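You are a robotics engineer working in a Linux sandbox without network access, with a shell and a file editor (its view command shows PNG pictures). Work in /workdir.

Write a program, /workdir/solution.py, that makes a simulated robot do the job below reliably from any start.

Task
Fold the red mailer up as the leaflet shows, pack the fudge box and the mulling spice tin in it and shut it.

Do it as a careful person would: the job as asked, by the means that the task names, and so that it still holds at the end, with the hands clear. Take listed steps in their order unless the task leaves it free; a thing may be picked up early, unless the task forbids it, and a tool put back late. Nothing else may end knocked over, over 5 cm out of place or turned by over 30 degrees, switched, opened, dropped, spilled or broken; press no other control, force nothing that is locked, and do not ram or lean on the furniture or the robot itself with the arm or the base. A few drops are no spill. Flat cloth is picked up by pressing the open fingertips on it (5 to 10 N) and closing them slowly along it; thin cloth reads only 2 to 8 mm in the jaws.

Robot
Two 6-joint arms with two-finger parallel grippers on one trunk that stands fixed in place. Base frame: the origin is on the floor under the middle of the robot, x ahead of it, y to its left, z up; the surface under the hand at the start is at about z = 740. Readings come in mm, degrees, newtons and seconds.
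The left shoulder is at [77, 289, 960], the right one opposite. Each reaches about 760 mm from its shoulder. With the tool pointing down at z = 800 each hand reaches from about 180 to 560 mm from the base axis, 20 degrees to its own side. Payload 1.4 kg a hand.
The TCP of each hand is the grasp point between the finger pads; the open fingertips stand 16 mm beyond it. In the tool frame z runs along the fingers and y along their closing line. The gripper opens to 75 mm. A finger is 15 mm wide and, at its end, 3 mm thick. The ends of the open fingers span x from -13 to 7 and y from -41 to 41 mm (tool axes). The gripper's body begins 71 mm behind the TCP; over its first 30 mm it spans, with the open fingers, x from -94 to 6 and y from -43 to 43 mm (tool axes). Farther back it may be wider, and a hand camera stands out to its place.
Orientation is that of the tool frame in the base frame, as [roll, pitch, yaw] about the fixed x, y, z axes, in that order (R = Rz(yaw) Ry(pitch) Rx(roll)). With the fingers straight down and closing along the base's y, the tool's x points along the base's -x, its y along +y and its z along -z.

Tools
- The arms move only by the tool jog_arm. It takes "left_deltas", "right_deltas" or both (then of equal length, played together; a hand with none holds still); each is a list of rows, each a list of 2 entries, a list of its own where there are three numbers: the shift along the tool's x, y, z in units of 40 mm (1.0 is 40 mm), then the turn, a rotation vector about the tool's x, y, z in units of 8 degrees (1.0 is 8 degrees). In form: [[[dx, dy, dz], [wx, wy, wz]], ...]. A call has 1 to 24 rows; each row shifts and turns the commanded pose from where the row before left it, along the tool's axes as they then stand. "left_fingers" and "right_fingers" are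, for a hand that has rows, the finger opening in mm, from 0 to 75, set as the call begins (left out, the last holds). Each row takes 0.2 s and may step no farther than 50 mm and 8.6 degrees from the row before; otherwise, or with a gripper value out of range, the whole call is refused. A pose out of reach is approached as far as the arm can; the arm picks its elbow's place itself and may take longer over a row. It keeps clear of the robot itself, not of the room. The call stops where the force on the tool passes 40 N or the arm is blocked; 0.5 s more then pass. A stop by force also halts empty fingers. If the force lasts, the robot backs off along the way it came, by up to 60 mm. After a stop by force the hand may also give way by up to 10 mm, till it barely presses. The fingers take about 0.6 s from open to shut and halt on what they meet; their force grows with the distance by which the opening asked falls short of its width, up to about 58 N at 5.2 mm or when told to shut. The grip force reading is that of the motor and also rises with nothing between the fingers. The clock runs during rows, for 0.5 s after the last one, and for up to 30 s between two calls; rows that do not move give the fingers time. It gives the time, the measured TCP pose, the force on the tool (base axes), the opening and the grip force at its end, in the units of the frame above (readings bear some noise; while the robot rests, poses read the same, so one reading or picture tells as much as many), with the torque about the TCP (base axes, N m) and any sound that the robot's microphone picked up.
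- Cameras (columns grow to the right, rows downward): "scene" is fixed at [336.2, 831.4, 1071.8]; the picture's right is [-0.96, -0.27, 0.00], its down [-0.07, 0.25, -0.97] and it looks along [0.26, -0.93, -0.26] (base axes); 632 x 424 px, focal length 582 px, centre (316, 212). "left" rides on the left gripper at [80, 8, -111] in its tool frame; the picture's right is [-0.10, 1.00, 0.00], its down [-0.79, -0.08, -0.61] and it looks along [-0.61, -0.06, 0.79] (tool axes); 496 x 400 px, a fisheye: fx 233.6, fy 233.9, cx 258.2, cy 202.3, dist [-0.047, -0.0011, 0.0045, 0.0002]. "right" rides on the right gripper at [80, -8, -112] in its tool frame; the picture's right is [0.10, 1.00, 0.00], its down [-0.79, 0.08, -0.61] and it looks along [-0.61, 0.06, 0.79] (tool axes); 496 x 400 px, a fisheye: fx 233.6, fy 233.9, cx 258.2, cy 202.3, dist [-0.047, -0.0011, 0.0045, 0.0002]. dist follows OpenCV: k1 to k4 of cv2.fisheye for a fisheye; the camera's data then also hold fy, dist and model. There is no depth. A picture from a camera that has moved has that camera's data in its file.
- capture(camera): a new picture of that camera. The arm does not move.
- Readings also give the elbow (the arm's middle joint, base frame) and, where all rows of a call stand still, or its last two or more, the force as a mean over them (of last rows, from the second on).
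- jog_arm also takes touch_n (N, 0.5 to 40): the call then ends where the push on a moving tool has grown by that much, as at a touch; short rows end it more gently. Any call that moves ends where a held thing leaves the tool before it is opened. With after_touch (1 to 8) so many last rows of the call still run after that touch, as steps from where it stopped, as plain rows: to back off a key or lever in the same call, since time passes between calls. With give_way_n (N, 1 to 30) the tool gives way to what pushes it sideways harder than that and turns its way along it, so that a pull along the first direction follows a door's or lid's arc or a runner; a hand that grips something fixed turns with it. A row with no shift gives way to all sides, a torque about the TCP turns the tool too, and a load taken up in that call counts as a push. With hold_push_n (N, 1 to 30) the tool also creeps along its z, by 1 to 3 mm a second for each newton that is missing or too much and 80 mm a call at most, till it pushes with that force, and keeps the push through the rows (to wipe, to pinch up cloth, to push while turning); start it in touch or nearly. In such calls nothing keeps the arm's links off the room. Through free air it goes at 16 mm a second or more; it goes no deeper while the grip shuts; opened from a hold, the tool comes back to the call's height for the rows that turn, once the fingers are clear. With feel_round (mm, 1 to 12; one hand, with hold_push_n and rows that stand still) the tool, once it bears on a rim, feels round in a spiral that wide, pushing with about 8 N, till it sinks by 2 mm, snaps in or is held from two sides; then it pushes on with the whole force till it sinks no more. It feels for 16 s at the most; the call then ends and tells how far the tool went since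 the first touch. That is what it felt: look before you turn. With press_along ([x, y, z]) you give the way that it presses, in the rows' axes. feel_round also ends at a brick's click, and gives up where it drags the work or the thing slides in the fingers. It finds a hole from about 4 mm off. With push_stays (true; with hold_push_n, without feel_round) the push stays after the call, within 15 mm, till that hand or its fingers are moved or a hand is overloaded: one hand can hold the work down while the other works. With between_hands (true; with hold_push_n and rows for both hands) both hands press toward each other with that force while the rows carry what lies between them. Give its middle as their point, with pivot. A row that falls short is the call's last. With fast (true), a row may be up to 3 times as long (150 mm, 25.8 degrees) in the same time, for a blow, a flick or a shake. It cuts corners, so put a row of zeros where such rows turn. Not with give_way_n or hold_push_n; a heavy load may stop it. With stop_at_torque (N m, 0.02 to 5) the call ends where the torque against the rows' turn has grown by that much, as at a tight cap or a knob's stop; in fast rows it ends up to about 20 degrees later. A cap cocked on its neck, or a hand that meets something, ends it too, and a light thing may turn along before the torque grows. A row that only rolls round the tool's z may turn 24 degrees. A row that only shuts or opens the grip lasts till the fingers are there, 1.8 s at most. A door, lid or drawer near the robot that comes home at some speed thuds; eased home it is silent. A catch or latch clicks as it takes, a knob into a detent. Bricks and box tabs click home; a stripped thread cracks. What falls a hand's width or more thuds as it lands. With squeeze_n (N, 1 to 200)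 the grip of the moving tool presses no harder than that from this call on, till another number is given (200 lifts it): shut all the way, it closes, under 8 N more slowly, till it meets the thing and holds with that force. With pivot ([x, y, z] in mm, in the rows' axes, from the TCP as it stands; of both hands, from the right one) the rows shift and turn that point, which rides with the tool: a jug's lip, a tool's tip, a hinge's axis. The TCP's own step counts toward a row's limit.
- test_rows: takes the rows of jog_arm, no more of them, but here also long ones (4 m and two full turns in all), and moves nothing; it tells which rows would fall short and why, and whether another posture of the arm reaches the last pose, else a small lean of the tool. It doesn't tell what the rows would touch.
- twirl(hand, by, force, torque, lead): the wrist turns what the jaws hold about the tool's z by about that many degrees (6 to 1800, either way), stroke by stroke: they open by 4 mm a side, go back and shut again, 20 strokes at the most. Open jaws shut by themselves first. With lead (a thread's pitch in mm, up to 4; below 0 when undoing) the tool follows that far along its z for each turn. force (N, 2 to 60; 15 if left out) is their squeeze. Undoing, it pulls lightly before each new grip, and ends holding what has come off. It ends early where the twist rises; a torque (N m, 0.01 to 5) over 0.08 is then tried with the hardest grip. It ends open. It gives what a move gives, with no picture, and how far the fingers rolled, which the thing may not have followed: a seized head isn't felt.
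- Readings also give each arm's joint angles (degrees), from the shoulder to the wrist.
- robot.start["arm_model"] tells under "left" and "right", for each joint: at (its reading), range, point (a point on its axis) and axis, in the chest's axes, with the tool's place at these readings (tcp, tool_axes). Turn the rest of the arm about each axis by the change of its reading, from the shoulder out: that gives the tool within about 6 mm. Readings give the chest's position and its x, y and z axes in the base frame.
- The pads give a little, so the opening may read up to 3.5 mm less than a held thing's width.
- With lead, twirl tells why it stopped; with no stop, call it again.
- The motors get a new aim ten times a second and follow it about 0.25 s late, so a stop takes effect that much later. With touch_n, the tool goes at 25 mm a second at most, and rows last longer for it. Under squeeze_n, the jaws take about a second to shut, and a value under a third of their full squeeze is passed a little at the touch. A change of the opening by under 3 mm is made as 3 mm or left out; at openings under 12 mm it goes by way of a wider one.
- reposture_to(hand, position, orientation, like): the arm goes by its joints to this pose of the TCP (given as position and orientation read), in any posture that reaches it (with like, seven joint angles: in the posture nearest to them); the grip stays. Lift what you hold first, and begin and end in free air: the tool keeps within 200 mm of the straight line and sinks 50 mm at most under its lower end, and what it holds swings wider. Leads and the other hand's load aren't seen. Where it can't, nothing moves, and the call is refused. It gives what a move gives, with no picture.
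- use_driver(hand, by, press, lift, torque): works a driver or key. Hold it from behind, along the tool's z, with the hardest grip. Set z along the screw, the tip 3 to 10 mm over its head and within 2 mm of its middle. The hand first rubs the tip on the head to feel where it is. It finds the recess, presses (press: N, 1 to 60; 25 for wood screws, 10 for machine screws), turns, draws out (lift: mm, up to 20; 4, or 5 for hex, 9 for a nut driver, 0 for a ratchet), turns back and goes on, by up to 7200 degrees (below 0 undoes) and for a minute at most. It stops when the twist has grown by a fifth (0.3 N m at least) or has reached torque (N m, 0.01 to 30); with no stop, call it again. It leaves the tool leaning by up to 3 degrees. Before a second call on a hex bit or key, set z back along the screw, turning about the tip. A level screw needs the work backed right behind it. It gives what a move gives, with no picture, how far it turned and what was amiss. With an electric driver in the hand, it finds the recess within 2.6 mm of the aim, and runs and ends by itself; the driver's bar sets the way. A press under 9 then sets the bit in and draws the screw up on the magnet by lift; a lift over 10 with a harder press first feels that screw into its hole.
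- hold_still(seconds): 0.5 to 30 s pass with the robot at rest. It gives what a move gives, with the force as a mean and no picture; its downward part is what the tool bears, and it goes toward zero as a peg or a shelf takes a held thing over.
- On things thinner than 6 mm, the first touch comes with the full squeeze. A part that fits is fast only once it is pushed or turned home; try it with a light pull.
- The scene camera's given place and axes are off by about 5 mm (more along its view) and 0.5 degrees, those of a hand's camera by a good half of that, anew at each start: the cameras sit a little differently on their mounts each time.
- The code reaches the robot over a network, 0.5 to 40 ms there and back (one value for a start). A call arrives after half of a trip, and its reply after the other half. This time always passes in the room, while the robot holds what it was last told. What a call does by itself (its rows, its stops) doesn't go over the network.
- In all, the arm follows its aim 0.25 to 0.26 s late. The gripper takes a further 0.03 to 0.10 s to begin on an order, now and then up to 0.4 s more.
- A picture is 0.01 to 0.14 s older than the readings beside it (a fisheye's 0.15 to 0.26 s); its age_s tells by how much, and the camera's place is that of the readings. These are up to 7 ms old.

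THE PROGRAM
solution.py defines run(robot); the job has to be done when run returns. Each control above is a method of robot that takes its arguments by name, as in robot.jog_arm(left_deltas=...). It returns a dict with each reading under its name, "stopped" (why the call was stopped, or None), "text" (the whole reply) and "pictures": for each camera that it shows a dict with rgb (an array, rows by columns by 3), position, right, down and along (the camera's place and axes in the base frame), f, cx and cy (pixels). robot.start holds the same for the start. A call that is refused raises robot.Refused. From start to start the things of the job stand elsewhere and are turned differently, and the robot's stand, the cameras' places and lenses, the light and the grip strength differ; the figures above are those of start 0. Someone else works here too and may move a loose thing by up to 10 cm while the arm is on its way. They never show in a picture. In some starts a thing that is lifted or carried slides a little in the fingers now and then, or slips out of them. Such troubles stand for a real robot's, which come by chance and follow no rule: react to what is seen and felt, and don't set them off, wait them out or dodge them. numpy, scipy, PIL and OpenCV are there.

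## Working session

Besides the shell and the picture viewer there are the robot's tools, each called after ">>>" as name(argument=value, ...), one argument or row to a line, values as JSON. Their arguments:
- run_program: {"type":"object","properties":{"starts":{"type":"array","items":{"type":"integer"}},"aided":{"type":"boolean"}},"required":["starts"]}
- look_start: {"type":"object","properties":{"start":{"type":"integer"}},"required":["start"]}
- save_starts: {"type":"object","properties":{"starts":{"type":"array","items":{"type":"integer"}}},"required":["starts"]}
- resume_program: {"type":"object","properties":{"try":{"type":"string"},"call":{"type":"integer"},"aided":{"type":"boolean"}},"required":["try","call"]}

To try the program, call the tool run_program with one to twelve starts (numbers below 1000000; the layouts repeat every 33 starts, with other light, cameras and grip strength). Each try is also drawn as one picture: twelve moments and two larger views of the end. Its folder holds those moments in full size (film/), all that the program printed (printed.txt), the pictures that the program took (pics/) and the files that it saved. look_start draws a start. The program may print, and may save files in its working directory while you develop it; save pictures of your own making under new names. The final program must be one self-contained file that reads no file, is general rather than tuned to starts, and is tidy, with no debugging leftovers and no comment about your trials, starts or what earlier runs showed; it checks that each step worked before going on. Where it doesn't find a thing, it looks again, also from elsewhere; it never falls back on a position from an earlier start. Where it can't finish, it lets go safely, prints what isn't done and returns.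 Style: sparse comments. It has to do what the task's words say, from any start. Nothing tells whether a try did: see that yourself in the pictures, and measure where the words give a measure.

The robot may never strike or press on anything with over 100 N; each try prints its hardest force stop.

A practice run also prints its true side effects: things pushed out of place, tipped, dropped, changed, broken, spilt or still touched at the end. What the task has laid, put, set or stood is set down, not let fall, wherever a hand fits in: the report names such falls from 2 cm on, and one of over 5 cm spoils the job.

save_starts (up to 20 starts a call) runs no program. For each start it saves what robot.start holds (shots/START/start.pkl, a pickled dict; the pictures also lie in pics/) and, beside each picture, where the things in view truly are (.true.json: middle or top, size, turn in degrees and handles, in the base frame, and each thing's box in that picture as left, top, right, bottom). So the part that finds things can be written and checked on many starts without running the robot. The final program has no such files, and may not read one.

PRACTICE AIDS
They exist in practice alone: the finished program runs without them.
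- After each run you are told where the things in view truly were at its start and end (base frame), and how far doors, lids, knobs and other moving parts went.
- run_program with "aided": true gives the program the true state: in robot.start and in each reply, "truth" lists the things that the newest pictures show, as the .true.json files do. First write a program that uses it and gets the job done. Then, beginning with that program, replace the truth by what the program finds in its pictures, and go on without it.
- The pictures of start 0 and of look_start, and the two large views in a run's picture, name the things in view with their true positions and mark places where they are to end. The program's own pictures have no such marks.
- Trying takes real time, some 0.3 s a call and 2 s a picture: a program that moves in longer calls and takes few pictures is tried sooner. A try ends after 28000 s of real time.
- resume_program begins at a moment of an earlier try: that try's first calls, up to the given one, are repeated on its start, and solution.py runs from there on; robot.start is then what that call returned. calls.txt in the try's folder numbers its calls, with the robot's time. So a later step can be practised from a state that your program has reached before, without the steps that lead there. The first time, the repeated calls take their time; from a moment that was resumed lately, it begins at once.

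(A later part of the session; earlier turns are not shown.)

```bash
cd /workdir; cat src/d_sight.py
```

```text
# ---------------------------------------------------------------- sight

class View:
    """A hand's picture with the light's colour cast taken out and the robot's own parts masked."""

    def __init__(self, hands, h):
        self.arm = arm = hands.arm[h]
        self.pic = pic = hands.picture(h)
        self.q, self.load = arm.q.copy(), arm.load.copy()
        rgb = pic['rgb'].astype(np.float32)
        if arm.white is None:
            low = rgb.min(2)
            white = np.median(rgb[low > np.percentile(low, 70)], 0)
            arm.white = white / white.mean()
        r, g, b = cv2.split(cv2.GaussianBlur(rgb / arm.white, (0, 0), .6))
        self.blue, self.warm, self.tan = b, (r - b) / (r + b + 15), (g - b) / (r + 25)
        self.green = (g - r) / (g + r + 15)
        self.free = clear_of_robot(self.camera(), arm, hands.arm[OTHER[h]])
        self.card = (self.warm > .33) & (r > 1.15 * g)
        self.light = (self.warm < .15) & (b > .45 * np.percentile(b, 95))

    def camera(self, cal=None):
        return self.arm.camera(self.q, cal, self.load)


def clear_of_robot(C, arm, mate):
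    """The pixels that show neither the camera's own hand nor the other arm."""
    rows, columns = arm.lens['rgb'].shape[:2]
    v = rays(arm.lens, C, np.stack(np.meshgrid(np.arange(3.5, columns, 8), np.arange(3.5, rows, 8)), -1))
    balls = arm_balls(mate.h, mate.q, mate.width)
    way = apply(mate.now() @ inv(mate.reading), balls[:, :3]) - C[:3, 3]
    hidden = (v @ way.T > np.sqrt(np.maximum((way ** 2).sum(1) - (balls[:, 3] + 4) ** 2, 0))).any(2) | (v @ C[:3, 2] < .52)
    hidden = cv2.resize(hidden.astype(np.uint8), (columns, rows), interpolation=cv2.INTER_NEAREST)
    for corners, _ in hand_hulls(arm.width)[:5]:
        a, b = np.triu_indices(len(corners))
        pixels = project(arm.lens, arm.mount, (corners[a] + corners[b]) / 2)
        cv2.fillConvexPoly(hidden, cv2.convexHull(np.round(pixels).astype(np.int32)), 1)
    return 1 - cv2.dilate(hidden, np.ones((7, 7), np.uint8))


def card_edges(F, eye, use):
    """Points of the outline against the background and of cut edges that face the eye."""
    rows = np.nonzero(use[RIM[:, 5].astype(int)])[0]
    M = F[RIM[rows, 5].astype(int)]
    mid = M[:, :3, 3] + M[:, :3, 0] * RIM[rows, :1] + M[:, :3, 1] * RIM[rows, 1:2] + 1.5 * M[:, :3, 2]
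    out, face = M[:, :3, 0] * RIM[rows, 2:3] + M[:, :3, 1] * RIM[rows, 3:4], M[:, :3, 2]
    along, ray = np.cross(face, out), mid - eye
    across = np.cross(along, ray)
    across *= np.sign((across * out).sum(1, keepdims=True) + 1e-9) / (norm(across, axis=1, keepdims=True) + 1e-9)
    X = mid + 1.5 * face * np.sign((across * face).sum(1, keepdims=True))
    broad = norm(np.cross(along, ray), axis=1) > .3 * norm(ray, axis=1)
    outline = broad & np.isinf(first_hit(F, eye, np.r_[X + .9 * across, X + 4 * across])).reshape(2, -1).all(0)
    cut = broad & CUT[rows] & ((out * ray).sum(1) < -.4 * norm(ray, axis=1))
    cut[cut] = ((first_hit(F, eye, mid[cut] + 1.5 * out[cut]) > .99)
                & (np.abs(first_hit(F, eye, mid[cut] + 5 * out[cut]) - 1) > .02))
    both = lambda a, b: np.r_[a[outline], b[cut]]
    return both(X, mid), both(along, along), both(across, across), both(rows, rows), both(~outline, cut)


def edges_in_view(lens, free, C, F, use):
    """The edge points that a camera has in view, with their pixels, ways along and across, and pixels per mm."""
    X, along, across, rows, cut = card_edges(F, C[:3, 3], use)
    u = project(lens, C, X)
    keep = sample(free, u) > .5
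    X, along, across, rows, cut, u = (a[keep] for a in (X, along, across, rows, cut, u))
    t = project(lens, C, X + along) - u
    n = np.c_[t[:, 1], -t[:, 0]] / (norm(t, axis=1, keepdims=True) + 1e-9)
    n *= np.sign(((project(lens, C, X + across) - u) * n).sum(1, keepdims=True))
    slope = np.column_stack([((project(lens, C, X + .1 * e) - u) * n).sum(1) * 10 for e in np.eye(3)])
    return dict(X=X, rows=rows, cut=cut, u=u, t=t, n=n, slope=slope)


def edge_jacobian(e, chosen, C, F):
    """How the chosen points move across their edges with the camera and the creases, and their variance."""
    X, g, rows, cut = (e[k][chosen] for k in ('X', 'slope', 'rows', 'cut'))
    pivots = np.einsum('kij,kj->ki', F[1:, :3, :3], PIVOTS[1:]) + F[1:, :3, 3]
    axes = np.einsum('kij,kj->ki', F[1:, :3, :3], AXES[1:])
    swing = np.einsum('nkj,nj->nk', np.cross(axes, X[:, None] - pivots), g) * HANGS[RIM[rows, 5].astype(int)]
    _, side, count = np.unique(RIM[rows, 4] + 20 * RIM[rows, 5], return_inverse=True, return_counts=True)
    return (np.c_[-g @ C[:3, :3], np.radians(np.c_[np.cross(g, X - C[:3, 3]) @ C[:3, :3], swing])],
            (.3 + .3 * cut + .2 * (g * g).sum(1)) * (1 + count[side] / 3))


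def find_edges(view, C, F, use, reach):
    """Adds to each edge point its pixel offset, whether it was found, and whether the picture denies it."""
    e = edges_in_view(view.pic, view.free, C, F, use)
    u, t, n, cut = e['u'], e['t'], e['n'], e['cut']
    s = np.arange(-reach - 3.5, reach + 3.6, .5)
    line = u[:, None] + n[:, None] * s[:, None]
    blue, warm, tan = (np.mean([sample(image, line + k * t[:, None]) for k in ks], 0) for image, ks in (
        (view.blue, (-1.5, 0, 1.5)), (view.warm, (-1.5, 0, 1.5)), (view.tan, (-3, -1.5, 0, 1.5, 3))))
    inner, before, at, after, outer = slice(0, -14), slice(6, -8), slice(7, -7), slice(8, -6), slice(14, None)
    level = (blue[:, inner] + blue[:, outer]) / 2
    step = ((warm[:, inner] > .25) & (warm[:, outer] < .16) & (blue[:, outer] > 1.6 * blue[:, inner] + 12)
            & (blue[:, at] <= level) & (blue[:, after] > level))
    step_at = .5 * (level - blue[:, at]) / np.maximum(blue[:, after] - blue[:, at], 1e-3)
    ridge = ((tan[:, at] - np.maximum(tan[:, inner], tan[:, outer]) > .035) & (warm[:, at] > .15)
             & (tan[:, at] >= tan[:, before]) & (tan[:, at] > tan[:, after]))
    ridge_at = .25 * (tan[:, after] - tan[:, before]) / np.maximum(2 * tan[:, at] - tan[:, after] - tan[:, before], 1e-6)
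    seen = np.where(cut[:, None], ridge, step) & (sample(view.free, line[:, at]) > .5)
    offsets = s[at] + np.where(cut[:, None], ridge_at, step_at)
    i, j = np.arange(len(u)), np.where(seen, np.abs(offsets), 1e9).argmin(1)
    found, middle = seen[i, j], len(s) // 2
    on = lambda mask, k: sample(mask, line[:, middle + k]) > .5
    denied = ~found & np.where(cut, on(view.card, 0) | on(view.light, 0), on(view.card, 6) | on(view.light, -6))
    return dict(e, offset=offsets[i, j], found=found, denied=denied)


def edge_score(e):
    weight = np.where(e['cut'], .7, 1)
    return (weight * (e['found'] / (1 + (e['offset'] / 3) ** 2) - .7 * e['denied'])).sum()


def panel_frames(angles):
    return np.array(list(frames(dict(zip(CREASES, angles))).values()))


def fit_edges(view, guess, start, spread, use, reaches):
    """Fits the camera's pose in the mailer's frame and the creases' angles; gives them with their information."""
    (C0, angles0), (C, angles) = guess, start
    prior = inv(spread)
    for reach in reaches:
        F = panel_frames(angles)
        e = find_edges(view, C, F, use, reach)
        (J, variance), offset = edge_jacobian(e, e['found'], C, F), e['offset'][e['found']]
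        off, d = np.r_[gap(C0, C), angles - angles0], np.zeros(len(prior))
        for scale in (.6, .4, .3, .3):
            w = 1 / variance / (1 + ((offset - J @ d) / max(1, scale * reach)) ** 2) ** 2
            information = (J.T * w) @ J
            d = np.linalg.solve(prior + information, (J.T * w) @ offset - prior @ off)
        pull = (J.T * w) @ (offset - J @ d)
        C, angles = C @ nudge(d[:6]), angles + d[6:]
    return C, angles, information, pull


def sweep(view, C, F, use, shift, spin):
    """Searches for the slide and turn on the table that lays the model over the red in the picture."""
    X, _, across, _, cut = card_edges(F, C[:3, 3], use)
    X, across = X[~cut][::2], across[~cut][::2]
    body = np.vstack([apply(M, DOTS[name][::40]) for M, name, wanted in zip(F, NAMES, use) if wanted])
    points = np.r_[X + 6 * across, X - 6 * across, body]
    signs = np.r_[-np.ones(len(X)), np.ones(len(X) + len(body))]
    image = np.pad((view.card.astype(np.float32) - view.light) * view.free, 1)
    random = np.random.default_rng(0)
    size = np.array([shift, shift, spin])
    trials = np.r_[np.zeros((1, 3)), random.uniform(-1, 1, (int(np.clip(shift ** 2 * spin / 300, 300, 9000)), 3)) * size]
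    for jitter in (.12, .06, .03, .015, 0):
        c, s = np.cos(np.radians(trials[:, 2:])), np.sin(np.radians(trials[:, 2:]))
        moved = np.stack([c * points[:, 0] - s * points[:, 1] + trials[:, :1], s * points[:, 0] + c * points[:, 1]
                          + trials[:, 1:2], 0 * c + points[:, 2]], -1)
        u = np.clip(np.round(project(view.pic, C, moved)) + 1, 0, np.array(image.shape[::-1]) - 1).astype(int)
        scores = image[u[..., 1], u[..., 0]] @ signs / len(signs) - .01 * ((trials / size) ** 2).sum(1)
        best = trials[np.argsort(-scores)[:25]]
        trials = np.r_[best, np.repeat(best, 12, 0) + random.normal(size=(300, 3)) * jitter * np.clip(size, 15, [130, 130, 70])]
    return pose([*best[0, :2], 0], rot('z', best[0, 2]))


class Tracker:
    """Kalman filter over both arms' calibration, the mailer's place and its creases' angles."""
    CAL = {'left': slice(0, 30), 'right': slice(30, 60)}
    PLACE, ANGLES = slice(60, 63), slice(63, None)

    def __init__(self, hands):
        self.hands = hands
        self.x = np.r_[CAL_MEAN, CAL_MEAN, 400, 0, 0, np.zeros(len(CREASES))]
        self.P = np.diag(np.r_[CAL_SPREAD, CAL_SPREAD, 200, 200, 180, np.full(len(CREASES), .2)] ** 2)
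        self.rocking, self.table_edge = .1, 290

    @property
    def B(self):
        return planar(*self.x[self.PLACE])

    @property
    def angles(self):
        return dict(zip(CREASES, self.x[self.ANGLES]))

    def doubt(self, name):
        k = 63 + CREASES.index(name)
        return np.sqrt(self.P[k, k])

    def expect(self, angles, spread):
        for name, angle in angles.items():
            k = 63 + CREASES.index(name)
            self.x[k], self.P[k], self.P[:, k] = angle, 0, 0
            self.P[k, k] = spread ** 2

    def loosen(self, spread, *names):
        for name in names:
            k = 63 + CREASES.index(name)
            self.P[k, k] += spread ** 2

    def moved(self, shift, spin, to=None):
        if to is not None:
            self.x[self.PLACE] = *to[:2, 3], yaw_of(to)
        self.P[self.PLACE, self.PLACE] += np.diag([shift, shift, spin]) ** 2

    def predict(self, view, x):
        """The camera in the mailer's frame, and how it and the angles change with the state."""
        seen_from = lambda x: inv(planar(*x[self.PLACE])) @ view.camera(x[self.CAL[view.arm.h]])
        C, J = seen_from(x), np.zeros((6 + len(CREASES), len(x)))
        for k in np.r_[self.CAL[view.arm.h], self.PLACE]:
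            J[:6, k] = gap(C, seen_from(x + .01 * (np.arange(len(x)) == k))) / .01
        J[6:, self.ANGLES] = np.eye(len(CREASES))
        return C, J

    def noise(self, C):
        rock = np.column_stack([gap(C, nudge(v) @ C) for v in np.diag([0, 0, 1.5, 1, 1, 0]) * self.rocking])
        N = np.diag(np.r_[[.4] * 3, [.1] * 3, [.3] * len(CREASES)] ** 2)
        N[:6, :6] += rock @ rock.T
        return N

    def match(self, view, search, spin=0):
        """Fits the model to the picture; search gives ranges for the creases that may stand anywhere."""
        C0, J = self.predict(view, self.x)
        spread = J @ self.P @ J.T + self.noise(C0)
        guess = C0, self.x[self.ANGLES]
        C, angles = pose(R=rot('z', -spin)) @ C0, guess[1].copy()
        use = ~HANGS[:, [CREASES.index(name) for name in search]].any(1)
        shift = 3 * np.sqrt(np.trace(spread[:3, :3]) / 2 + np.trace(spread[3:6, 3:6]) * 4)
        if shift > 14:
            yaw = np.sqrt(self.P[62, 62])
            C = inv(sweep(view, C, panel_frames(angles), use, min(shift, 230), min(3 * yaw + 3, 30))) @ C
        wide = (16, 12) if shift > 30 else ()
        C, angles = fit_edges(view, guess, (C, angles), spread, use, wide + (9, 6, 4))[:2]
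        for name, (low, high) in search.items():
            k = CREASES.index(name)
            use = ~HANGS[:, [CREASES.index(n) for n in list(search)[list(search).index(name) + 1:]]].any(1)

            def merit(angle):
                F = panel_frames(np.where(np.arange(len(angles)) == k, angle, angles))
                return edge_score(find_edges(view, C, F, use, 4)) - ((angle - guess[1][k]) / self.doubt(name)) ** 2 / 2

            angles[k] = max(np.arange(low, high + 1, 4), key=merit)
        C, angles, information, pull = fit_edges(view, guess, (C, angles), spread, use, (6, 4, 3, 2.5))
        e, off = find_edges(view, C, panel_frames(angles), use, 2.5), np.r_[gap(C0, C), angles - guess[1]]
        found, surprise = e['found'].sum(), off @ np.linalg.solve(spread, off)
        good = found > 25 and e['denied'].sum() < .35 * found and surprise < 45
        return dict(C=C, angles=angles, information=information, pull=pull, good=good, score=edge_score(e) - surprise / 2,
                    edges=e, surprise=surprise)

    def promise(self, h, P, names):
        """The largest doubt about these creases that a look from this hand pose would leave."""
        arm, F = self.hands.arm[h], panel_frames(self.x[self.ANGLES])
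        W = P @ arm.mount
        C = inv(self.B) @ W
        e = edges_in_view(arm.lens, clear_of_robot(W, arm, self.hands.arm[OTHER[h]]), C, F, np.ones(len(NAMES), bool))
        ray = rays(arm.lens, W, e['u'])
        on_light = W[0, 3] + ray[:, 0] * (W[2, 3] - TABLE) / np.maximum(-ray[:, 2], 1e-3) > self.table_edge + 15
        J, variance = edge_jacobian(e, on_light | e['cut'], C, F)
        prior = np.diag(np.r_[[4] * 3, [1] * 3, np.sqrt(np.diag(self.P)[self.ANGLES]) + .3] ** -2)
        doubts = np.sqrt(np.diag(inv(prior + (J.T / (variance * (1 + 2 * e['cut'][on_light | e['cut']]))) @ J)))
        return max([norm(doubts[:3])] + [doubts[6 + CREASES.index(name)] for name in names])

    def absorb(self, view, fit):
        one = np.eye(len(fit['pull']))
        soften = inv(one + fit['information'] @ self.noise(fit['C']))
        information, pull = soften @ fit['information'], soften @ fit['pull']
        x = self.x.copy()
        x[self.PLACE] = *(B := view.camera() @ inv(fit['C']))[:2, 3], x[62] + wrap(yaw_of(B) - x[62])
        for _ in range(3):
            C, J = self.predict(view, x)
            gain = self.P @ J.T @ inv(one + information @ J @ self.P @ J.T)
            off = np.r_[gap(fit['C'], C), x[self.ANGLES] - fit['angles']] + J @ (self.x - x)
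            x = self.x + gain @ (pull - information @ off)
        P = self.P - gain @ information @ J @ self.P
        self.x, self.P = x, (P + P.T) / 2
        for h, arm in self.hands.arm.items():
            before = arm.now()
            arm.cal = x[self.CAL[h]].copy()
            arm.goal = arm.now() @ inv(before) @ arm.goal

    def look(self, h, search=None):
        """Takes a picture and brings the state up to date; tells whether the mailer was recognised."""
        self.view = view = View(self.hands, h)
        view.arm.sight_tips(view.pic)
        offsets = np.arange(6) + self.CAL[h].start
        self.P[offsets, offsets] += .06 ** 2
        search, sure = search or {}, self.P.copy()
        if self.P[62, 62] > 90 ** 2:
            fit = max((self.match(view, search, spin) for spin in range(0, 360, 45)), key=lambda f: f['score'])
        else:
            fit = self.match(view, search)
        for shift, spin, bend in ((8, 3, 4), (45, 12, 6)):
            if fit['good']:
                break
            report_look(self, view, fit, 'BAD') #dev
            self.moved(shift, spin)
            self.loosen(bend, *[name for name, angle in self.angles.items() if abs(angle) > 3])
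            fit = self.match(view, search)
        if fit['good']:
            before = self.B, view.camera() #dev
            self.absorb(view, fit)
            report_look(self, view, fit, 'ok', before) #dev
        else:
            report_look(self, view, fit, 'LOST') #dev
            self.P = sure
        return fit['good']


ITEMS = {'fudge box': dict(size=(125, 42, 18), squeeze=11), 'mulling spice tin': dict(size=(80, 48, 18), squeeze=22)}
BEARINGS = np.array([[np.cos(a), np.sin(a)] for a in np.arange(32) * np.pi / 16])
CELL, CORNER = 1.6, np.array([120, -680])


def from_above(view, height, *images):
    """The images as they would look on a level plane; columns run along x, rows along y."""
    x, y = np.meshgrid(np.arange(448) * CELL + CORNER[0], np.arange(848) * CELL + CORNER[1])
    u = project(view.pic, view.camera(), np.stack([x, y, np.full(x.shape, height)], -1)).astype(np.float32)
    return [cv2.remap(image.astype(np.float32), u[..., 0], u[..., 1], cv2.INTER_LINEAR) for image in images]


def near_edge(view):
    """The x at which the table begins, or None if the picture does not show it."""
    card, light, free = (image[150:-150] for image in from_above(view, TABLE, view.card, view.light, view.free))
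    seen = (free > .99) & (card < .5)
    share = ((light > .5) & seen).sum(0)[:140] / np.maximum(seen.sum(0)[:140], 1)
    known = seen.sum(0)[:140] > 60
    off = np.nonzero(known & (share < .6))[0]
    if known[60:].all():
        return CORNER[0] + CELL * (off.max() + 4 if len(off) else known.argmax())


def item_blobs(view, name, height):
    """Outlines of patches of the item's colour, and which of their points border on what is in view."""
    tan, green, blue, card, light, free = from_above(view, height, view.tan, view.green, view.blue, view.card, view.light, view.free)
    ground, free = (card + light > .5) & (free > .99), free > .99
    if name == 'fudge box':
        tan = cv2.GaussianBlur(tan - .5 * green * (green > -.12), (0, 0), 1)
        plain = np.where((light > .9) & free, tan, np.median(tan[(light > .9) & free]) if (light[free] > .9).any() else 0)
        plain = cv2.medianBlur(np.clip(plain[::4, ::4] * 1000 + 100, 0, 255).astype(np.uint8), 25)
        tan -= (cv2.resize(plain.astype(np.float32), tan.shape[::-1]) - 100) / 1000
        masks = [(tan > level) & (green < .02) & (green > -.2) for level in (.016, .028, .05, .09)]
    else:
        masks = [(green > level) & (tan > -.02) for level in (.07, .14)]
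    smooth = cv2.GaussianBlur(blue, (0, 0), 4)
    texture = np.abs(cv2.GaussianBlur(blue, (0, 0), .8) - smooth) / (smooth + 10)
    a, b, _ = ITEMS[name]['size']
    square = lambda n: np.ones((n, n), np.uint8)
    open_view = cv2.erode(free.astype(np.uint8), square(7))
    for mask in masks:
        mask = cv2.morphologyEx((mask & free).astype(np.uint8), cv2.MORPH_CLOSE, square(3))
        for contour in cv2.findContours(cv2.morphologyEx(mask, cv2.MORPH_OPEN, square(5)), cv2.RETR_EXTERNAL,
                                        cv2.CHAIN_APPROX_NONE)[0]:
            area, cells = cv2.contourArea(contour), contour[:, 0]
            if not .3 < area * CELL ** 2 / (a * b) < 4 or area < .75 * cv2.contourArea(cv2.convexHull(contour)):
                continue
            filled = cv2.drawContours(np.zeros_like(mask), [contour], 0, 1, -1)
            around = (cv2.dilate(filled, square(21)) > cv2.dilate(filled, square(9))) & free
            inside = filled > 0
            lettered = np.median(texture[inside]) > .009 and np.median(tan[inside]) > .035
            if around.any() and lettered and (height > TABLE + 10 or ground[around].mean() > .93):
                yield cells * CELL + CORNER, open_view[cells[:, 1], cells[:, 0]] > 0


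def find_item(view, name, floor=TABLE):
    """The item's underside pose and its size as it lies, or None if it is not seen."""
    eye, fits = view.camera()[:3, 3], []
    a, b, c = ITEMS[name]['size']
    for outline, shown in item_blobs(view, name, floor + 9):
        reach, middle = outline @ BEARINGS.T, outline.mean(0)
        shown = shown[reach.argmax(0)]
        for size, handicap in (((a, b, c), 0), ((a, c, b), 1.2)):
            corners = np.array(block((-size[0] / 2, -size[1] / 2, 0), (size[0] / 2, size[1] / 2, size[2])))

            def misfit(v):
                X = corners @ rot('z', v[2]).T + [v[0], v[1], floor] - eye
                d = ((eye + X * (floor + 9 - eye[2]) / X[:, 2:])[:, :2] @ BEARINGS.T).max(0) - reach.max(0) - v[3]
                return np.r_[np.where(shown | (d < 0), d, .05 * d), 2 * v[3]]

            for yaw in (0, 60, 120):
                fit = least_squares(misfit, [*middle, yaw, 0], loss='soft_l1', f_scale=2, max_nfev=20)
                error = np.sqrt(2 * fit.cost / len(BEARINGS)) * 200 / max(200, norm(np.r_[middle, floor] - eye))
                fits.append(dict(pose=pose([*fit.x[:2], floor], rot('z', fit.x[2])), size=size, whole=shown.mean() > .8,
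                                 error=error + handicap + 3 * (1 - shown.mean())))
    return min((fit for fit in fits if fit['error'] < 3.2), key=lambda fit: fit['error'], default=None)
```

```bash
cd /workdir; cat src/e_motion.py src/f_items.py
```

```text
# ---------------------------------------------------------------- getting about

UP = np.array([0, 0, 1.])
REST = {h: pose([290, 370 * SIDE[h], 930], DOWN) for h in HANDS}


def raised(P, dz):
    return pose([0, 0, dz]) @ P


def backed(P, by):
    return P @ pose([0, 0, -by])


def tilted(camera, x=0, y=0):
    """The camera's side toward an azimuth, the fingers tilted by so many degrees toward x and y."""
    return facing(camera, np.degrees(np.arctan2(y, x)), np.hypot(x, y))


def mirrored(s, p, way, point=TIP):
    """A pose given for the mailer's right side, on the side s."""
    camera, x, y = way
    return put([s * p[0], p[1], p[2]], tilted(camera if s > 0 else 180 - camera, s * x, y), point)


def bearing(h, p):
    d = np.asarray(p)[:2] - [60, 300 * SIDE[h]]
    return np.degrees(np.arctan2(d[1], d[0])), norm(d)


def joint_way(h, poses, fine):
    """Poses between these, turning joint by joint while the fingertips go straight."""
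    way, qs = [], [inverse(h, P)[0] for P in poses]
    for a, b, P, Q in zip(qs, qs[1:], poses, poses[1:]):
        n = int(max(norm(gap(P, Q)[:3]), 5 * np.abs(b - a).max()) / fine) + 1
        for t in np.arange(1, n) / n:
            J = forward(h, a + (b - a) * t)
            J[:3, 3] += apply(P, TIP) * (1 - t) + apply(Q, TIP) * t - apply(J, TIP)
            way.append(J)
        way.append(Q)
    return way


class Mover:
    """Moves the hands about the mailer and looks at it."""

    def __init__(self, robot):
        self.hands = Hands(robot)
        self.eye = Tracker(self.hands)
        self.lying = {}

    B = property(lambda self: self.eye.B)
    angles = property(lambda self: self.eye.angles)

    def panel(self, name, **angles):
        return frames({**self.angles, **{k.replace('_', ' '): v for k, v in angles.items()}})[name]

    def obstacles(self):
        points = [apply(self.B, card_dots(self.angles))]
        for item in self.lying.values():
            a, b, c = item['size']
            points.append(apply(item['pose'], list(product(np.linspace(-a, a, 12) / 2, np.linspace(-b, b, 5) / 2, [c]))))
        return np.vstack(points)

    def room(self, h, P, opening, points):
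        """Least room, in mm or thirds of a degree, that the arm has in this pose."""
        mate = self.hands.arm[OTHER[h]]
        q, margin = inverse(h, P)
        balls = arm_balls(h, q, opening)
        few, near = points[::6], points[norm(points - apply(P, [0, 0, -90]), axis=1) < 190]
        return min(3 * margin, stand_gap(h, balls) + 8, ball_gap(balls, arm_balls(mate.h, mate.q, mate.width)) + 4,
                   min(apply(P, corners)[:, 2].min() for corners, _ in hand_hulls(opening)) - TABLE,
                   np.min(hull_gaps(P, opening, near), initial=60), ball_gap(balls[6:16], np.c_[few, np.zeros(len(few))]))

    def travel(self, h, goal, opening=None, want=18):
        """Takes the hand through free air to a pose in the base frame."""
        arm, points = self.hands.arm[h], self.obstacles()
        start, wide = arm.goal, max(arm.width, opening or 0)
        ends = [(apply(P, TIP), self.room(h, P, wide, points) - 1) for P in (start, goal)]

        def lack(route, worst):
            most, skip = 0, 0
            for P in joint_way(h, [start, *route, goal], 12):
                if (skip := skip - 1) < 0:
                    need = min([want] + [room + .15 * norm(apply(P, TIP) - p) for p, room in ends])
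                    spare = self.room(h, P, wide, points) - need
                    most, skip = max(most, -spare), spare // 16
                    if most >= worst:
                        break
            return most

        lift = lambda P, z: raised(P, max(0, TABLE + z - P[2, 3]))
        outs = lambda P: [[], [backed(P, 70)], [lift(P, 110)], [lift(P, 180)], [lift(backed(P, 70), 150)],
                          [backed(P, 70), lift(backed(P, 120), 220)], [lift(backed(P, 70), 290)]]
        routes = [a + middle + b[::-1] for middle in ([], [REST[h]], [raised(REST[h], 80)])
                  for a, b in product(outs(start), outs(goal))]
        length = lambda route: sum(norm(gap(P, Q) * [1, 1, 1, 2, 2, 2]) for P, Q in zip([start, *route], [*route, goal]))
        least, best = np.inf, None
        for route in sorted(routes, key=length):
            if (lacking := lack(route, least)) < least:
                least, best = lacking, route
            if least < 1.5:
                break
        if least > 1.5 or ends[1][1] < 6: say('travel', h, 'lack', round(least), 'ends', round(ends[0][1]), round(ends[1][1])) #dev
        if least > want - 2:
            raise Trouble('the %s hand finds no clear way' % h)
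        if not self.hands.move(**{h: joint_way(h, [start, *best, goal], 38)}, step=45, spin=8.3, squeeze_n=200,
                               fingers={} if opening is None else {h: opening}):
            raise Trouble('the %s hand was stopped on its way' % h)

    def reach(self, h, P, opening=None):
        self.travel(h, self.B @ P, opening)

    def rest(self, *hands):
        for h in hands:
            self.travel(h, REST[h])

    def go(self, h, poses, force=None, point=TIP, opening=None, **options):
        """Moves one hand; poses and forces are in the mailer's frame."""
        poses = [self.B @ P for P in (poses if isinstance(poses, list) else [poses])]
        if force is not None:
            options['force'] = {h: (np.asarray(force, float) @ self.B[:3, :3].T, point)}
        if opening is not None:
            options['fingers'] = {h: opening}
        return self.hands.move(**{h: poses}, **options)

    def at(self, h):
        return inv(self.B) @ self.hands.arm[h].now()

    def aim(self, h):
        return inv(self.B) @ self.hands.arm[h].goal

    def approach(self, h, P, opening):
        """Goes to a pose near the work and takes its bearings from there."""
        for _ in range(3):
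            self.reach(h, P, opening)
            if not self.eye.look(h):
                self.inspect(h)
            elif norm(gap(self.aim(h), P)[:3]) < 12:
                return
        self.reach(h, P, opening)

    def viewpoints(self, h, names):
        F, points, arm = frames(self.angles), self.obstacles(), self.hands.arm[h]
        target = apply(self.B, np.mean([apply(F[name], DOTS[name]).mean(0) for name in ('base', *names, *names)], 0))
        azimuth, views = bearing(h, target)[0], []
        for tilt, aside, camera, far in product((15, 35, 55), (-55, -15, 25, 65), (-70, 0, 70), (110, 190)):
            P = put(target, facing(azimuth + 180 + camera, azimuth - SIDE[h] * aside, tilt), (20, 0, far))
            if apply(P, [0, 0, -150])[0] < 520 and self.room(h, P, arm.width, points) > 24:
                views.append((self.eye.promise(h, P, names) + norm(gap(arm.goal, P) * [1, 1, 1, 2, 2, 2]) / 600, P))
        return [P for _, P in sorted(views, key=lambda view: view[0])]

    def inspect(self, h, search=None, within=2.5):
        """Looks, from one place after another, till the mailer is found and the creases' angles are known."""
        search, tried = dict(search or {}), []
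        for _ in range(4):
            for P in self.viewpoints(h, search):
                if all(norm(gap(P, Q) * [1, 1, 1, 2, 2, 2]) > 90 for Q in tried):
                    tried.append(P)
                    with suppress(Trouble):
                        self.travel(h, P)
                        break
            if self.eye.look(h, search):
                search = {name: span for name, span in search.items() if self.eye.doubt(name) > within}
                if not search:
                    return
        raise Trouble('the %s cannot be made out' % ' and '.join(search or ['mailer']))


# ---------------------------------------------------------------- the loose things

WORK_BLANK = planar(385, -165, 5)
DRAG_SPOTS = [(s * x, y) for s in (-1, 1) for x, y in ((114, -86), (114, 86), (106, 185), (190, 0))]
MIDDLE = np.array([0, 45, 3.])


def stroke(h, points, camera, edge):
    """Poses that take the fingertip through these points, as far as the table and the arm's room go."""
    poses, balls = [], []
    for p in points:
        azimuth, far = bearing(h, p)
        P = put(p, facing(azimuth + 180 + camera, azimuth, np.clip((far - 420) / 3.5, 0, 40)))
        q, margin = inverse(h, P)
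        b = arm_balls(h, q, 0)
        if margin < 8 or stand_gap(h, b) < 15 or p[0] < edge + 15:
            break
        poses.append(P)
        balls.append(b)
    return poses, balls


class Clearer(Mover):
    """Finds the things on the table and lays them out for the work."""

    def __init__(self, robot):
        super().__init__(robot)
        self.edges, self.hand_for = [], {}

    def glance(self, h):
        found = self.eye.look(h)
        view = self.eye.view
        if found and (edge := near_edge(view)) is not None:
            self.edges.append(edge)
            self.eye.table_edge = np.median(self.edges)
        for name in ITEMS:
            item = find_item(view, name)
            if item and item['error'] < self.lying.get(name, {'error': 9})['error'] + .3:
                self.lying[name] = item
        return found

    def outlook(self, h, y=250):
        return put([340, SIDE[h] * y, TABLE + 170], facing(180, 0, 30))

    def survey(self):
        """Finds everything, and learns from the blank where the hands truly are."""
        for h in HANDS:
            self.glance(h)
        self.rest(*HANDS)
        for h in HANDS:
            target = np.clip(apply(self.B, MIDDLE), [330, -150, 0], [450, 150, 999])
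            azimuth = bearing(h, target)[0]
            for camera, aside, tilt, far in ((70, 0, 15, 120), (0, 60, 40, 130), (-70, -30, 30, 110)):
                P = put(target, facing(azimuth + 180 + SIDE[h] * camera, azimuth - SIDE[h] * aside, tilt), (20, 0, far))
                if self.room(h, P, 75, self.obstacles()) > 30:
                    self.travel(h, P, 75)
                    self.glance(h)
            self.travel(h, self.outlook(h), 75)
            self.glance(h)
        if self.eye.P[62, 62] > 3 ** 2:
            raise Trouble('the mailer is not found')
        for name in ITEMS:
            if name not in self.lying:
                self.seek(name)
        self.hand_for = dict(zip(sorted(ITEMS, key=lambda name: -self.lying[name]['pose'][1, 3]), HANDS))

    def seek(self, name):
        """Looks for a thing from one place after another."""
        self.lying.pop(name, None)
        hands = sorted(HANDS, key=lambda h: h != self.hand_for.get(name))
        for (x, y, tilt), h in product(((340, 250, 30), (300, 420, 5), (300, 150, 5), (400, 420, 35), (400, 130, 35)), hands):
            P = put([x, SIDE[h] * y, TABLE + 170], facing(180, 0, tilt))
            if self.room(h, P, 75, self.obstacles()) > 24:
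                self.travel(h, P, 75)
                if item := find_item(View(self.hands, h), name):
                    self.lying[name] = item
                    return
        raise Trouble('the %s is not found' % name)

    def grasp_for(self, h, item):
        """The most upright grasp across the thing for which the arm has room, in the thing's frame."""
        points, best = self.obstacles(), (0, None)
        points = points[points[:, 2] > item['pose'][2, 3] + item['size'][2] + 3]
        points = np.r_[points, np.zeros((1, 3))]
        for camera, along, across in product((0, 180), (0, 12, -12, 24, -24, 36, -36), (0, 7, -7)):
            G = put([0, 0, max(4 + abs(along) / 12 + abs(across) / 3, item['size'][2] - 22)], tilted(camera, along, across))
            room = min(self.room(h, raised(item['pose'] @ G, z), 75, points) for z in (25, 60))
            merit = min(room, 24) - abs(along) / 4 - abs(across) / 2
            if room > 15 and inverse(h, item['pose'] @ G)[1] > 5 and merit > best[0]:
                best = merit, G
        return best[1]

    def close_look(self, h, name, P):
        """Tells whether the thing still lies where it was thought to."""
        self.travel(h, P, 75)
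        was = self.lying[name]['pose']
        item = find_item(View(self.hands, h), name, was[2, 3])
        report_item(self, name, item) #dev
        if not item:
            self.seek(name)
            return False
        self.lying[name] = item
        item['pose'] = item['pose'] @ pose(R=rot('z', 180 * (abs(wrap(yaw_of(item['pose']) - yaw_of(was))) > 90)))
        return norm(gap(was, item['pose'])[:2]) < 20 and abs(gap(was, item['pose'])[5]) < 15

    def rake(self, h, name):
        """Draws a thing that lies too far for a grasp nearer with the fingertips."""
        azimuth = bearing(h, self.lying[name]['pose'][:3, 3])[0]
        R, out = facing(azimuth + 180, azimuth, 42), rot('z', azimuth)[:, 0]
        if not self.close_look(h, name, put(self.lying[name]['pose'][:3, 3] + 60 * UP - 20 * out, R)):
            return
        item = self.lying[name]
        depth = np.abs(out @ item['pose'][:3, :2]) @ item['size'][:2] / 2
        P = put(item['pose'][:3, 3] + out * (depth + 24) + 8 * UP, R)
        self.hands.move(**{h: [raised(P, 35), P]}, fingers={h: 36}, step=20)
        self.hands.move(**{h: pose(-out * 125) @ P}, step=14)
        self.hands.move(**{h: raised(pose(-out * 115) @ P, 55)})
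        item['pose'] = pose(-out * 110) @ item['pose']

    def holds(self, h, width):
        return abs(self.hands.arm[h].width - width + 1) < 4.5

    def pick(self, h, name):
        """Takes hold of a thing; gives the grasp in its frame and the thing."""
        for _ in range(9):
            G = self.grasp_for(h, self.lying[name])
            if G is None:
                self.rake(h, name)
            elif self.close_look(h, name, raised(self.lying[name]['pose'] @ G, 60)):
                item = self.lying[name]
                P = item['pose'] @ G
                self.hands.move(**{h: [raised(P, 28), P]}, fingers={h: item['size'][1] + 27}, step=16)
                self.hands.settle(h, within=2)
                self.hands.grip(h, 0, wait=9, squeeze_n=ITEMS[name]['squeeze'])
                show(self, 'picked', [h]) #dev
                if self.holds(h, item['size'][1]):
                    return G, self.lying.pop(name)
                self.hands.grip(h, 75, squeeze_n=200)
                self.hands.move(**{h: raised(P, 60)})
        raise Trouble('the %s cannot be picked up' % name)

    def set_aside(self, name):
        """Lays a thing at the side of the table, clear of the folding."""
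        h, card = self.hand_for[name], apply(self.B, card_dots({}))[:, :2]
        spot = next((np.array([400, SIDE[h] * y]) for y in (480, 510, 540) if norm(card - [400, SIDE[h] * y], axis=1).min() > 80),
                    np.array([400, SIDE[h] * 560]))
        for _ in range(4):
            G, item = self.pick(h, name)
            start = item['pose']
            goal = max((planar(*spot, yaw) for yaw in (0, 180)), key=lambda M: inverse(h, M @ G)[1])
            way = joint_way(h, [raised(start @ G, 12), raised(goal @ G, 12)], 30)
            if self.hands.move(**{h: [raised(start @ G, 12), *way]}) and self.holds(h, item['size'][1]):
                self.hands.move(**{h: raised(goal @ G, -1)}, step=7)
            self.hands.grip(h, 75, squeeze_n=200)
            self.lying[name] = dict(item, pose=self.hands.arm[h].now() @ inv(G))
            self.lying[name]['pose'] = planar(*self.lying[name]['pose'][:2, 3], yaw_of(self.lying[name]['pose']))
            P = raised(self.hands.arm[h].goal, 60)
            self.hands.move(**{h: P})
            self.close_look(h, name, P)
            if norm(self.lying[name]['pose'][:2, 3] - spot) < 35:
                return self.rest(h)
        raise Trouble('the %s cannot be set aside' % name)

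    def drag(self, goal, press=8):
        """Drags the flat blank toward a pose under two fingertips."""
        hands, B = self.hands, self.B
        by, middle = wrap(yaw_of(goal) - yaw_of(B)), apply(B, MIDDLE)
        shift = apply(goal, MIDDLE) - middle
        count = int(max(norm(shift) / 25, abs(by) / 8)) + 1
        course = [pose(middle + shift * t, rot('z', by * t)) @ pose(-middle) @ B for t in np.arange(count + 1) / count]
        ways = {h: [] for h in HANDS}
        for h, spot in product(HANDS, DRAG_SPOTS):
            points = [apply(M, (*spot, 3)) for M in course]
            poses, balls = max((stroke(h, points, a, self.eye.table_edge) for a in (0, -50, 50, -100, 100)),
                               key=lambda option: len(option[0]))
            ways[h].append((np.array(spot), poses, balls))
        plans = []
        for (a, left, left_balls), (b, right, right_balls) in product(ways['left'], ways['right']):
            n = 0
            while n < min(len(left), len(right)) and norm(a - b) > 200 and ball_gap(left_balls[n], right_balls[n]) > 30:
                n += 1
            plans.append((n - norm((a + b) / 2 - MIDDLE[:2]) / 60 + norm(a - b) / 1000 - 99 * (n < 2), dict(left=left[:n], right=right[:n]), a, b))
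        merit, way, a, b = max(plans, key=lambda plan: plan[0])
        say('drag', a, b, len(way['left']), 'of', count + 1) #dev
        if merit < -50:
            raise Trouble('the blank cannot be moved')
        for h in HANDS:
            with suppress(Trouble):
                self.travel(h, raised(way[h][0], 45), 0)
        if any(norm(gap(hands.arm[h].goal, raised(way[h][0], 45))) > 1 for h in HANDS):
            self.rest(*HANDS)
            for h in HANDS:
                self.travel(h, raised(way[h][0], 45), 0)
        if not self.eye.look('right') or norm(gap(B, self.B)[:2]) > 15:
            return
        hands.move(**{h: [raised(w[0], 8), raised(w[0], -1)] for h, w in way.items()}, step=12, wait=0)
        hands.move(force={h: (-press * UP, TIP) for h in way})
        pushes = {h: (press * (.55 * np.array([unit(apply(Q, TIP) - apply(P, TIP)) for P, Q in zip(w, w[1:])]) - UP), TIP)
                  for h, w in way.items()}
        hands.move(**{h: w[1:] for h, w in way.items()}, force=pushes, step=15)
        self.eye.moved(14, 6, course[len(way['left']) - 1])
        hands.move(**{h: [raised(hands.arm[h].now(), z) for z in (3, 40, 100)] for h in way})
        if not self.eye.look('right') | self.eye.look('left'):
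            self.rest('left')
            self.inspect('right')

    def lay_out_blank(self):
        """Draws the blank clear of whatever stands behind it, turns it there and slides it to the working place."""
        for _ in range(12):
            off, middle = gap(self.B, WORK_BLANK), apply(self.B, MIDDLE)
            if norm(off[:2]) < 14 and abs(off[5]) < 6:
                return self.rest('left')
            if abs(off[5]) < 25:
                self.drag(WORK_BLANK)
            else:
                yaw = yaw_of(self.B) if middle[0] > 400 else yaw_of(WORK_BLANK)
                self.drag(planar(365, -90, yaw) @ pose(-MIDDLE * [1, 1, 0]))
        raise Trouble('the blank does not get to the working place')
```

```bash
cd /workdir; cat dev/old_f_skills.py dev/walls.py
```

```text
# ---------------------------------------------------------------- folding

UP = np.array([0, 0, 1.])


REST = {h: pose([290, 370 * SIDE[h], 930], DOWN) for h in HANDS}


def raised(P, dz):
    return pose([0, 0, dz]) @ P


def crease_moment(length, angle, rest=0):
    """N mm with which a crease of this length resists."""
    return length / 30 * np.clip(angle - rest, 0, 12 + .4 * max(angle - 12, 0))


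def touching(R, opening, tip, panel, M, spot, back_off=True):
    """Hand pose with the fingertip on the panel's outer face at the spot, or its side on the panel's edge."""
    normal = M[:3, 2]
    P = put(apply(M, [*spot, 0]), R, tip)
    card = apply(M, DOTS[panel])
    for d in np.arange(0, 30, .5):
        if hull_gaps(pose(-d * normal) @ P, opening, card)[0].min() > 1:
            break
    return pose(-d * normal) @ P


def tilted(camera, x=0, y=0):
    """The camera's side toward an azimuth, the fingers tilted by so many degrees toward x and y."""
    return facing(camera, np.degrees(np.arctan2(y, x)), np.hypot(x, y))


def on_panel(name, angle, point, **others):
    """A point of the flat blank when this panel stands at the angle, and the way into its outer face."""
    M = frames({name: angle, **{k.replace('_', ' '): v for k, v in others.items()}})[name]
    return apply(M, point), M[:3, 2]


DRAG_SPOTS = [(s * x, y) for s in (-1, 1) for x, y in ((114, -86), (114, 86), (106, 185))]


def stroke(h, points, camera):
    """Poses that take the fingertip through these points, as far as the arm has room."""
    poses, balls = [], []
    for p in points:
        d = p[:2] - [60, 300 * SIDE[h]]
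        azimuth = np.degrees(np.arctan2(d[1], d[0]))
        P = put(p, facing(azimuth + 180 + camera, azimuth, np.clip((norm(d) - 420) / 3.5, 0, 40)))
        q, margin = inverse(h, P)
        b = arm_balls(h, q, 0)
        if margin < 8 or stand_gap(h, b) < 15:
            break
        poses.append(P)
        balls.append(b)
    return poses, balls


class Folder:
    def __init__(self, hands, B):
        self.hands, self.B, self.angles = hands, B, {}
        self.things = np.zeros((0, 3))

    def obstacles(self):
        return np.r_[apply(self.B, card_dots(self.angles)), self.things]

    def room(self, h, P, opening, points, other=True):
        """Least room, in mm or degrees, that the arm has in this pose."""
        arm, mate = self.hands.arm[h], self.hands.arm[OTHER[h]]
        q, margin = inverse(h, P)
        balls = arm_balls(h, q, opening)
        gaps = [3 * margin, stand_gap(h, balls) + 8, min(apply(P, c)[:, 2].min() for c, _ in hand_hulls(opening)) - TABLE]
        if other:
            gaps.append(ball_gap(balls, arm_balls(mate.h, mate.q, mate.width)) + 4)
        near = points[norm(points - apply(P, [0, 0, -90]), axis=1) < 190]
        if len(near):
            gaps.append(np.min(hull_gaps(P, opening, near)))
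        few = points[::6]
        return min(min(gaps), ball_gap(balls[6:16], np.c_[few, np.zeros(len(few))]))

    def travel(self, h, goal, opening=None, want=18):
        """Takes the hand through free air to a pose in the base frame."""
        arm, points = self.hands.arm[h], self.obstacles()
        start, wide = arm.goal, max(arm.width, opening or 0)
        want = min(want, min(self.room(h, P, wide, points) for P in (start, goal)) - 2)

        def through(*poses):
            qs = [inverse(h, P)[0] for P in poses]
            way = []
            for a, b, P, Q in zip(qs, qs[1:], poses, poses[1:]):
                n = int(max(norm(gap(P, Q)[:3]) / 35, np.abs(b - a).max() / 7)) + 1
                for t in np.arange(1, n + 1) / n:
                    J = forward(h, a + (b - a) * t)
                    J[:3, 3] += apply(P, TIP) * (1 - t) + apply(Q, TIP) * t - apply(J, TIP)
                    way.append(J if t < 1 else Q)
            return way

        lift = lambda P, z: raised(P, max(0, TABLE + z - P[2, 3]))
        back = lambda P: P @ pose([0, 0, -70])
        rest = REST[h]
        routes = [(), *((lift(start, z), lift(goal, z)) for z in (110, 190)), (back(start), back(goal)),
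                  *((lift(back(start), z), lift(back(goal), z)) for z in (150, 290)),
                  (lift(start, 150), rest, lift(goal, 150)), (back(start), rest, back(goal)),
                  (lift(start, 290), raised(rest, 80), lift(goal, 290))]
        best = (-np.inf, None)
        for route in routes:
            way, least = through(start, *route, goal), np.inf
            for P in way:
                least = min(least, self.room(h, P, wide, points))
                if least <= best[0]:
                    break
            best = max(best, (least, way), key=lambda b: b[0])
            if least >= want:
                break
        if best[0] < want - 2: say('travel', h, 'room', round(best[0]), 'want', round(want))
        if best[0] < min(want, 0) - 8:
            raise Trouble('no clear way for the %s hand' % h)
        fingers = {} if opening is None else {h: opening}
        return self.hands.move(**{h: best[1]}, fingers=fingers, step=45, spin=8.3, squeeze_n=200)

    def reach(self, h, P, opening=None):
        return self.travel(h, self.B @ P, opening)

    def rest(self, h):
        return self.travel(h, REST[h])

    def go(self, h, poses, force=None, point=TIP, opening=None, **options):
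        """Moves one hand; poses and forces are in the mailer's frame."""
        poses = [self.B @ P for P in (poses if isinstance(poses, list) else [poses])]
        if force is not None:
            options['force'] = {h: (np.asarray(force, float) @ self.B[:3, :3].T, point)}
        if opening is not None:
            options['fingers'] = {h: opening}
        return self.hands.move(**{h: poses}, **options)

    def at(self, h):
        return inv(self.B) @ self.hands.arm[h].now()

    def hold(self, h, spot, R, opening=60, newtons=16):
        """Presses the base down with both fingertips."""
        P = put([*spot, 3 + 6 * abs(R[2, 0])], R)
        self.reach(h, raised(P, 20), opening)
        self.go(h, raised(P, 8), wait=0)
        self.go(h, raised(P, -1), step=5, wait=0)
        self.go(h, P, force=-newtons * UP)

    def unhold(self, h, clear=70):
        P = inv(self.B) @ self.hands.arm[h].goal
        self.go(h, [raised(P, 4), raised(P, clear)], wait=0)

    def pinch_up(self, h, spot, out, sideways, roll, press=18, squeeze=14):
        """Stands one fingertip on the spot, pinches the flap's edge with the other and rolls it up."""
        arm, out = self.hands.arm[h], unit([*out, 0])
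        crease = np.cross(out, UP)
        R = turn(out * sideways) @ facing(180 if out[1] else -90)
        standing = lambda width: (0, -np.sign(R[:, 1] @ out) * width / 2, 16)
        rolled = lambda p, a, width=75: put(p, turn(crease * a) @ R, standing(width))
        p = np.array([*spot, 3 + abs(sideways) / 10])
        self.reach(h, rolled(p + 35 * UP, -2.8), 75)
        self.go(h, rolled(p + 10 * UP, -2.8), wait=2)
        self.hands.settle(h)
        self.go(h, rolled(p - 2 * UP, -2.8), step=5, wait=0)
        self.go(h, rolled(p, -2.8), force=-press * UP, point=standing(75))
        self.hands.grip(h, 0, wait=8, squeeze_n=squeeze)
        tip = standing(arm.width)
        show(self.hands,'pinched',self.B,[h],tip)
        p[:2] = apply(self.at(h), tip)[:2]
        self.go(h, [rolled(p, a, arm.width) for a in np.linspace(3, roll, 7)], force=-press * UP, point=tip, spin=8, wait=0)
        show(self.hands,'rolled',self.B,[h],tip)
        self.go(h, [raised(self.at(h), z) for z in (8, 20, 45)], opening=75, step=30, wait=0)

    def drag(self, goal, press=8, step=15):
        """Drags the flat blank toward a pose under one or two fingertips."""
        hands, B = self.hands, self.B
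        about, by = np.array([0, 45, 3.]), wrap(yaw_of(goal) - yaw_of(B))
        shift = apply(goal, about) - apply(B, about)
        count = int(max(norm(shift) / 25, abs(by) / 8)) + 1
        course = [pose(apply(B, about) + shift * t, rot('z', by * t)) @ pose(-apply(B, about)) @ B
                  for t in np.arange(count + 1) / count]
        ways = {h: [] for h in HANDS}
        for h in HANDS:
            for spot in DRAG_SPOTS:
                options = [stroke(h, [apply(M, (*spot, 3)) for M in course], a) for a in (0, -50, 50, -100, 100)]
                poses, balls = max(options, key=lambda o: len(o[0]))
                if len(poses) > 1:
                    ways[h].append((np.array(spot), poses, balls))
        plans = []
        for a, left, left_balls in ways['left']:
            for b, right, right_balls in ways['right']:
                n = 0
                while n < min(len(left), len(right)) and norm(a - b) > 200 and ball_gap(left_balls[n], right_balls[n]) > 30:
                    n += 1
                if n > 1:
                    plans.append((n + norm(a - b) / 1000, dict(left=left[:n], right=right[:n]), a, b))
        if not plans:
            raise Trouble('the blank cannot be moved')
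        _, way, a, b = max(plans, key=lambda plan: plan[0])
        say('drag', a, b, len(way['left']), 'of', count + 1)
        for h in way:
            self.travel(h, raised(way[h][0], 25), 0)
        hands.move(**{h: [raised(w[0], 8), raised(w[0], -1)] for h, w in way.items()}, step=7, wait=0)
        hands.move(force={h: (-press * UP, TIP) for h in way})
        pushes = {h: (press * (.55 * np.array([unit(apply(Q, TIP) - apply(P, TIP)) for P, Q in zip(w, w[1:])]) - UP), TIP)
                  for h, w in way.items()}
        hands.move(**{h: w[1:] for h, w in way.items()}, force=pushes, step=step)
        self.B = course[len(way['left']) - 1]
        show(hands, 'dragged', self.B)
        hands.move(**{h: [raised(hands.arm[h].now(), z) for z in (3, 40)] for h in way})
def sync(W):
    W.B=true_box(W.hands.robot); W.angles=true_angles(W.hands.robot)
def fold_back(W,peak=162):
    H=W.hands
    W.hold('right',(0,-30),tilted(180,4,33),0,16)
    def at(t,r,tilt):
        p,n=on_panel('back wall',t,(0,56.5+r,-3)); return put(p,tilted(180,8,-tilt)),n*crease_moment(180,t,W.angles['back wall'])/r
    t0=W.angles['back wall']
    P=at(t0,200,80)[0]; P=raised(P,-14); P[2,3]=max(P[2,3],42)
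    W.reach('left',pose([0,70,0])@P,0); W.go('left',P); show(H,'under',W.B)
    for k in [(max(t0,34),185,80),(43,130,80),(54,70,72),(72,52,62),(90,50,55),(110,50,47),(127,50,40)]:
        P,f=at(*k); W.go('left',P,force=f,step=20); show(H,'b%d'%k[0],W.B)
    P=inv(W.B)@H.arm['right'].goal
    W.go('right',[raised(P,4),P@pose([0,0,-70]),pose([0,-90,-10])@P@pose([0,0,-110])]); show(H,'left',W.B)
    for k in [(145,50,35),(peak,50,30)]:
        P,f=at(*k); W.go('left',P,force=f,step=10); show(H,'b%d'%k[0],W.B)
    H.insist('left',W.B[:3,:3]@unit(f)); show(H,'insist',W.B); snap(H,'scene','back')
    W.go('left',[at(t,50,tl)[0] for t,tl in ((140,35),(115,45),(90,55),(70,62))],step=15); W.go('left',pose([0,50,20])@W.at('left')); show(H,'done',W.B)

def fold_front(W,peak=150):
    H=W.hands; t0=W.angles['front wall']; tb=W.angles['back wall']
    p,n=on_panel('back wall',tb,(10,56.5+12,-4)); S=put(p,tilted(180,3,-50))
    W.reach('left',pose([0,25,10])@S,0); W.go('left',S,step=10)
    R=tilted(180,0,10); edge=on_panel('front wall',t0,(0,-120,0))[0]
    W.reach('right',put([25,edge[1]-22,60],R),0); W.go('right',put([25,edge[1]-16,min(edge[2]-12,40)],R)); show(H,'ready',W.B)
    def push(t,p,r):
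        n=on_panel('front wall',t,(0,0,0))[1]; f=n*crease_moment(180,t,t0)/r
        if t<90: f=np.array([0,crease_moment(180,t,t0)/(r*np.sin(np.radians(t))),0])
        P=put([25,*p],R); stop=np.array([0,-f[1] if t<140 else 0,0])
        H.move(left=W.B@S,right=W.B@P,force={'right':(W.B[:3,:3]@f,TIP),'left':(W.B[:3,:3]@stop,TIP)},step=12); show(H,'f%d'%t,W.B); return f
    for t,p,r in ((45,(-98,24),62),(60,(-82,32),60),(90,(-61,45),50),(120,(-36,44),50),(135,(-25,38),50),(peak,on_panel('front wall',peak,(0,-56.5-50,-3))[0][1:],50)):
        if t>t0+8: f=push(t,p,r)
    H.insist('right',W.B[:3,:3]@unit(f),most=18); show(H,'insist',W.B); snap(H,'scene','front')
    W.go('right',[put([25,*p],R) for p in ((-30,42),(-62,52),(-90,60),(-100,90))],step=15)
    W.go('left',pose([0,40,25])@S); show(H,'done',W.B)
```

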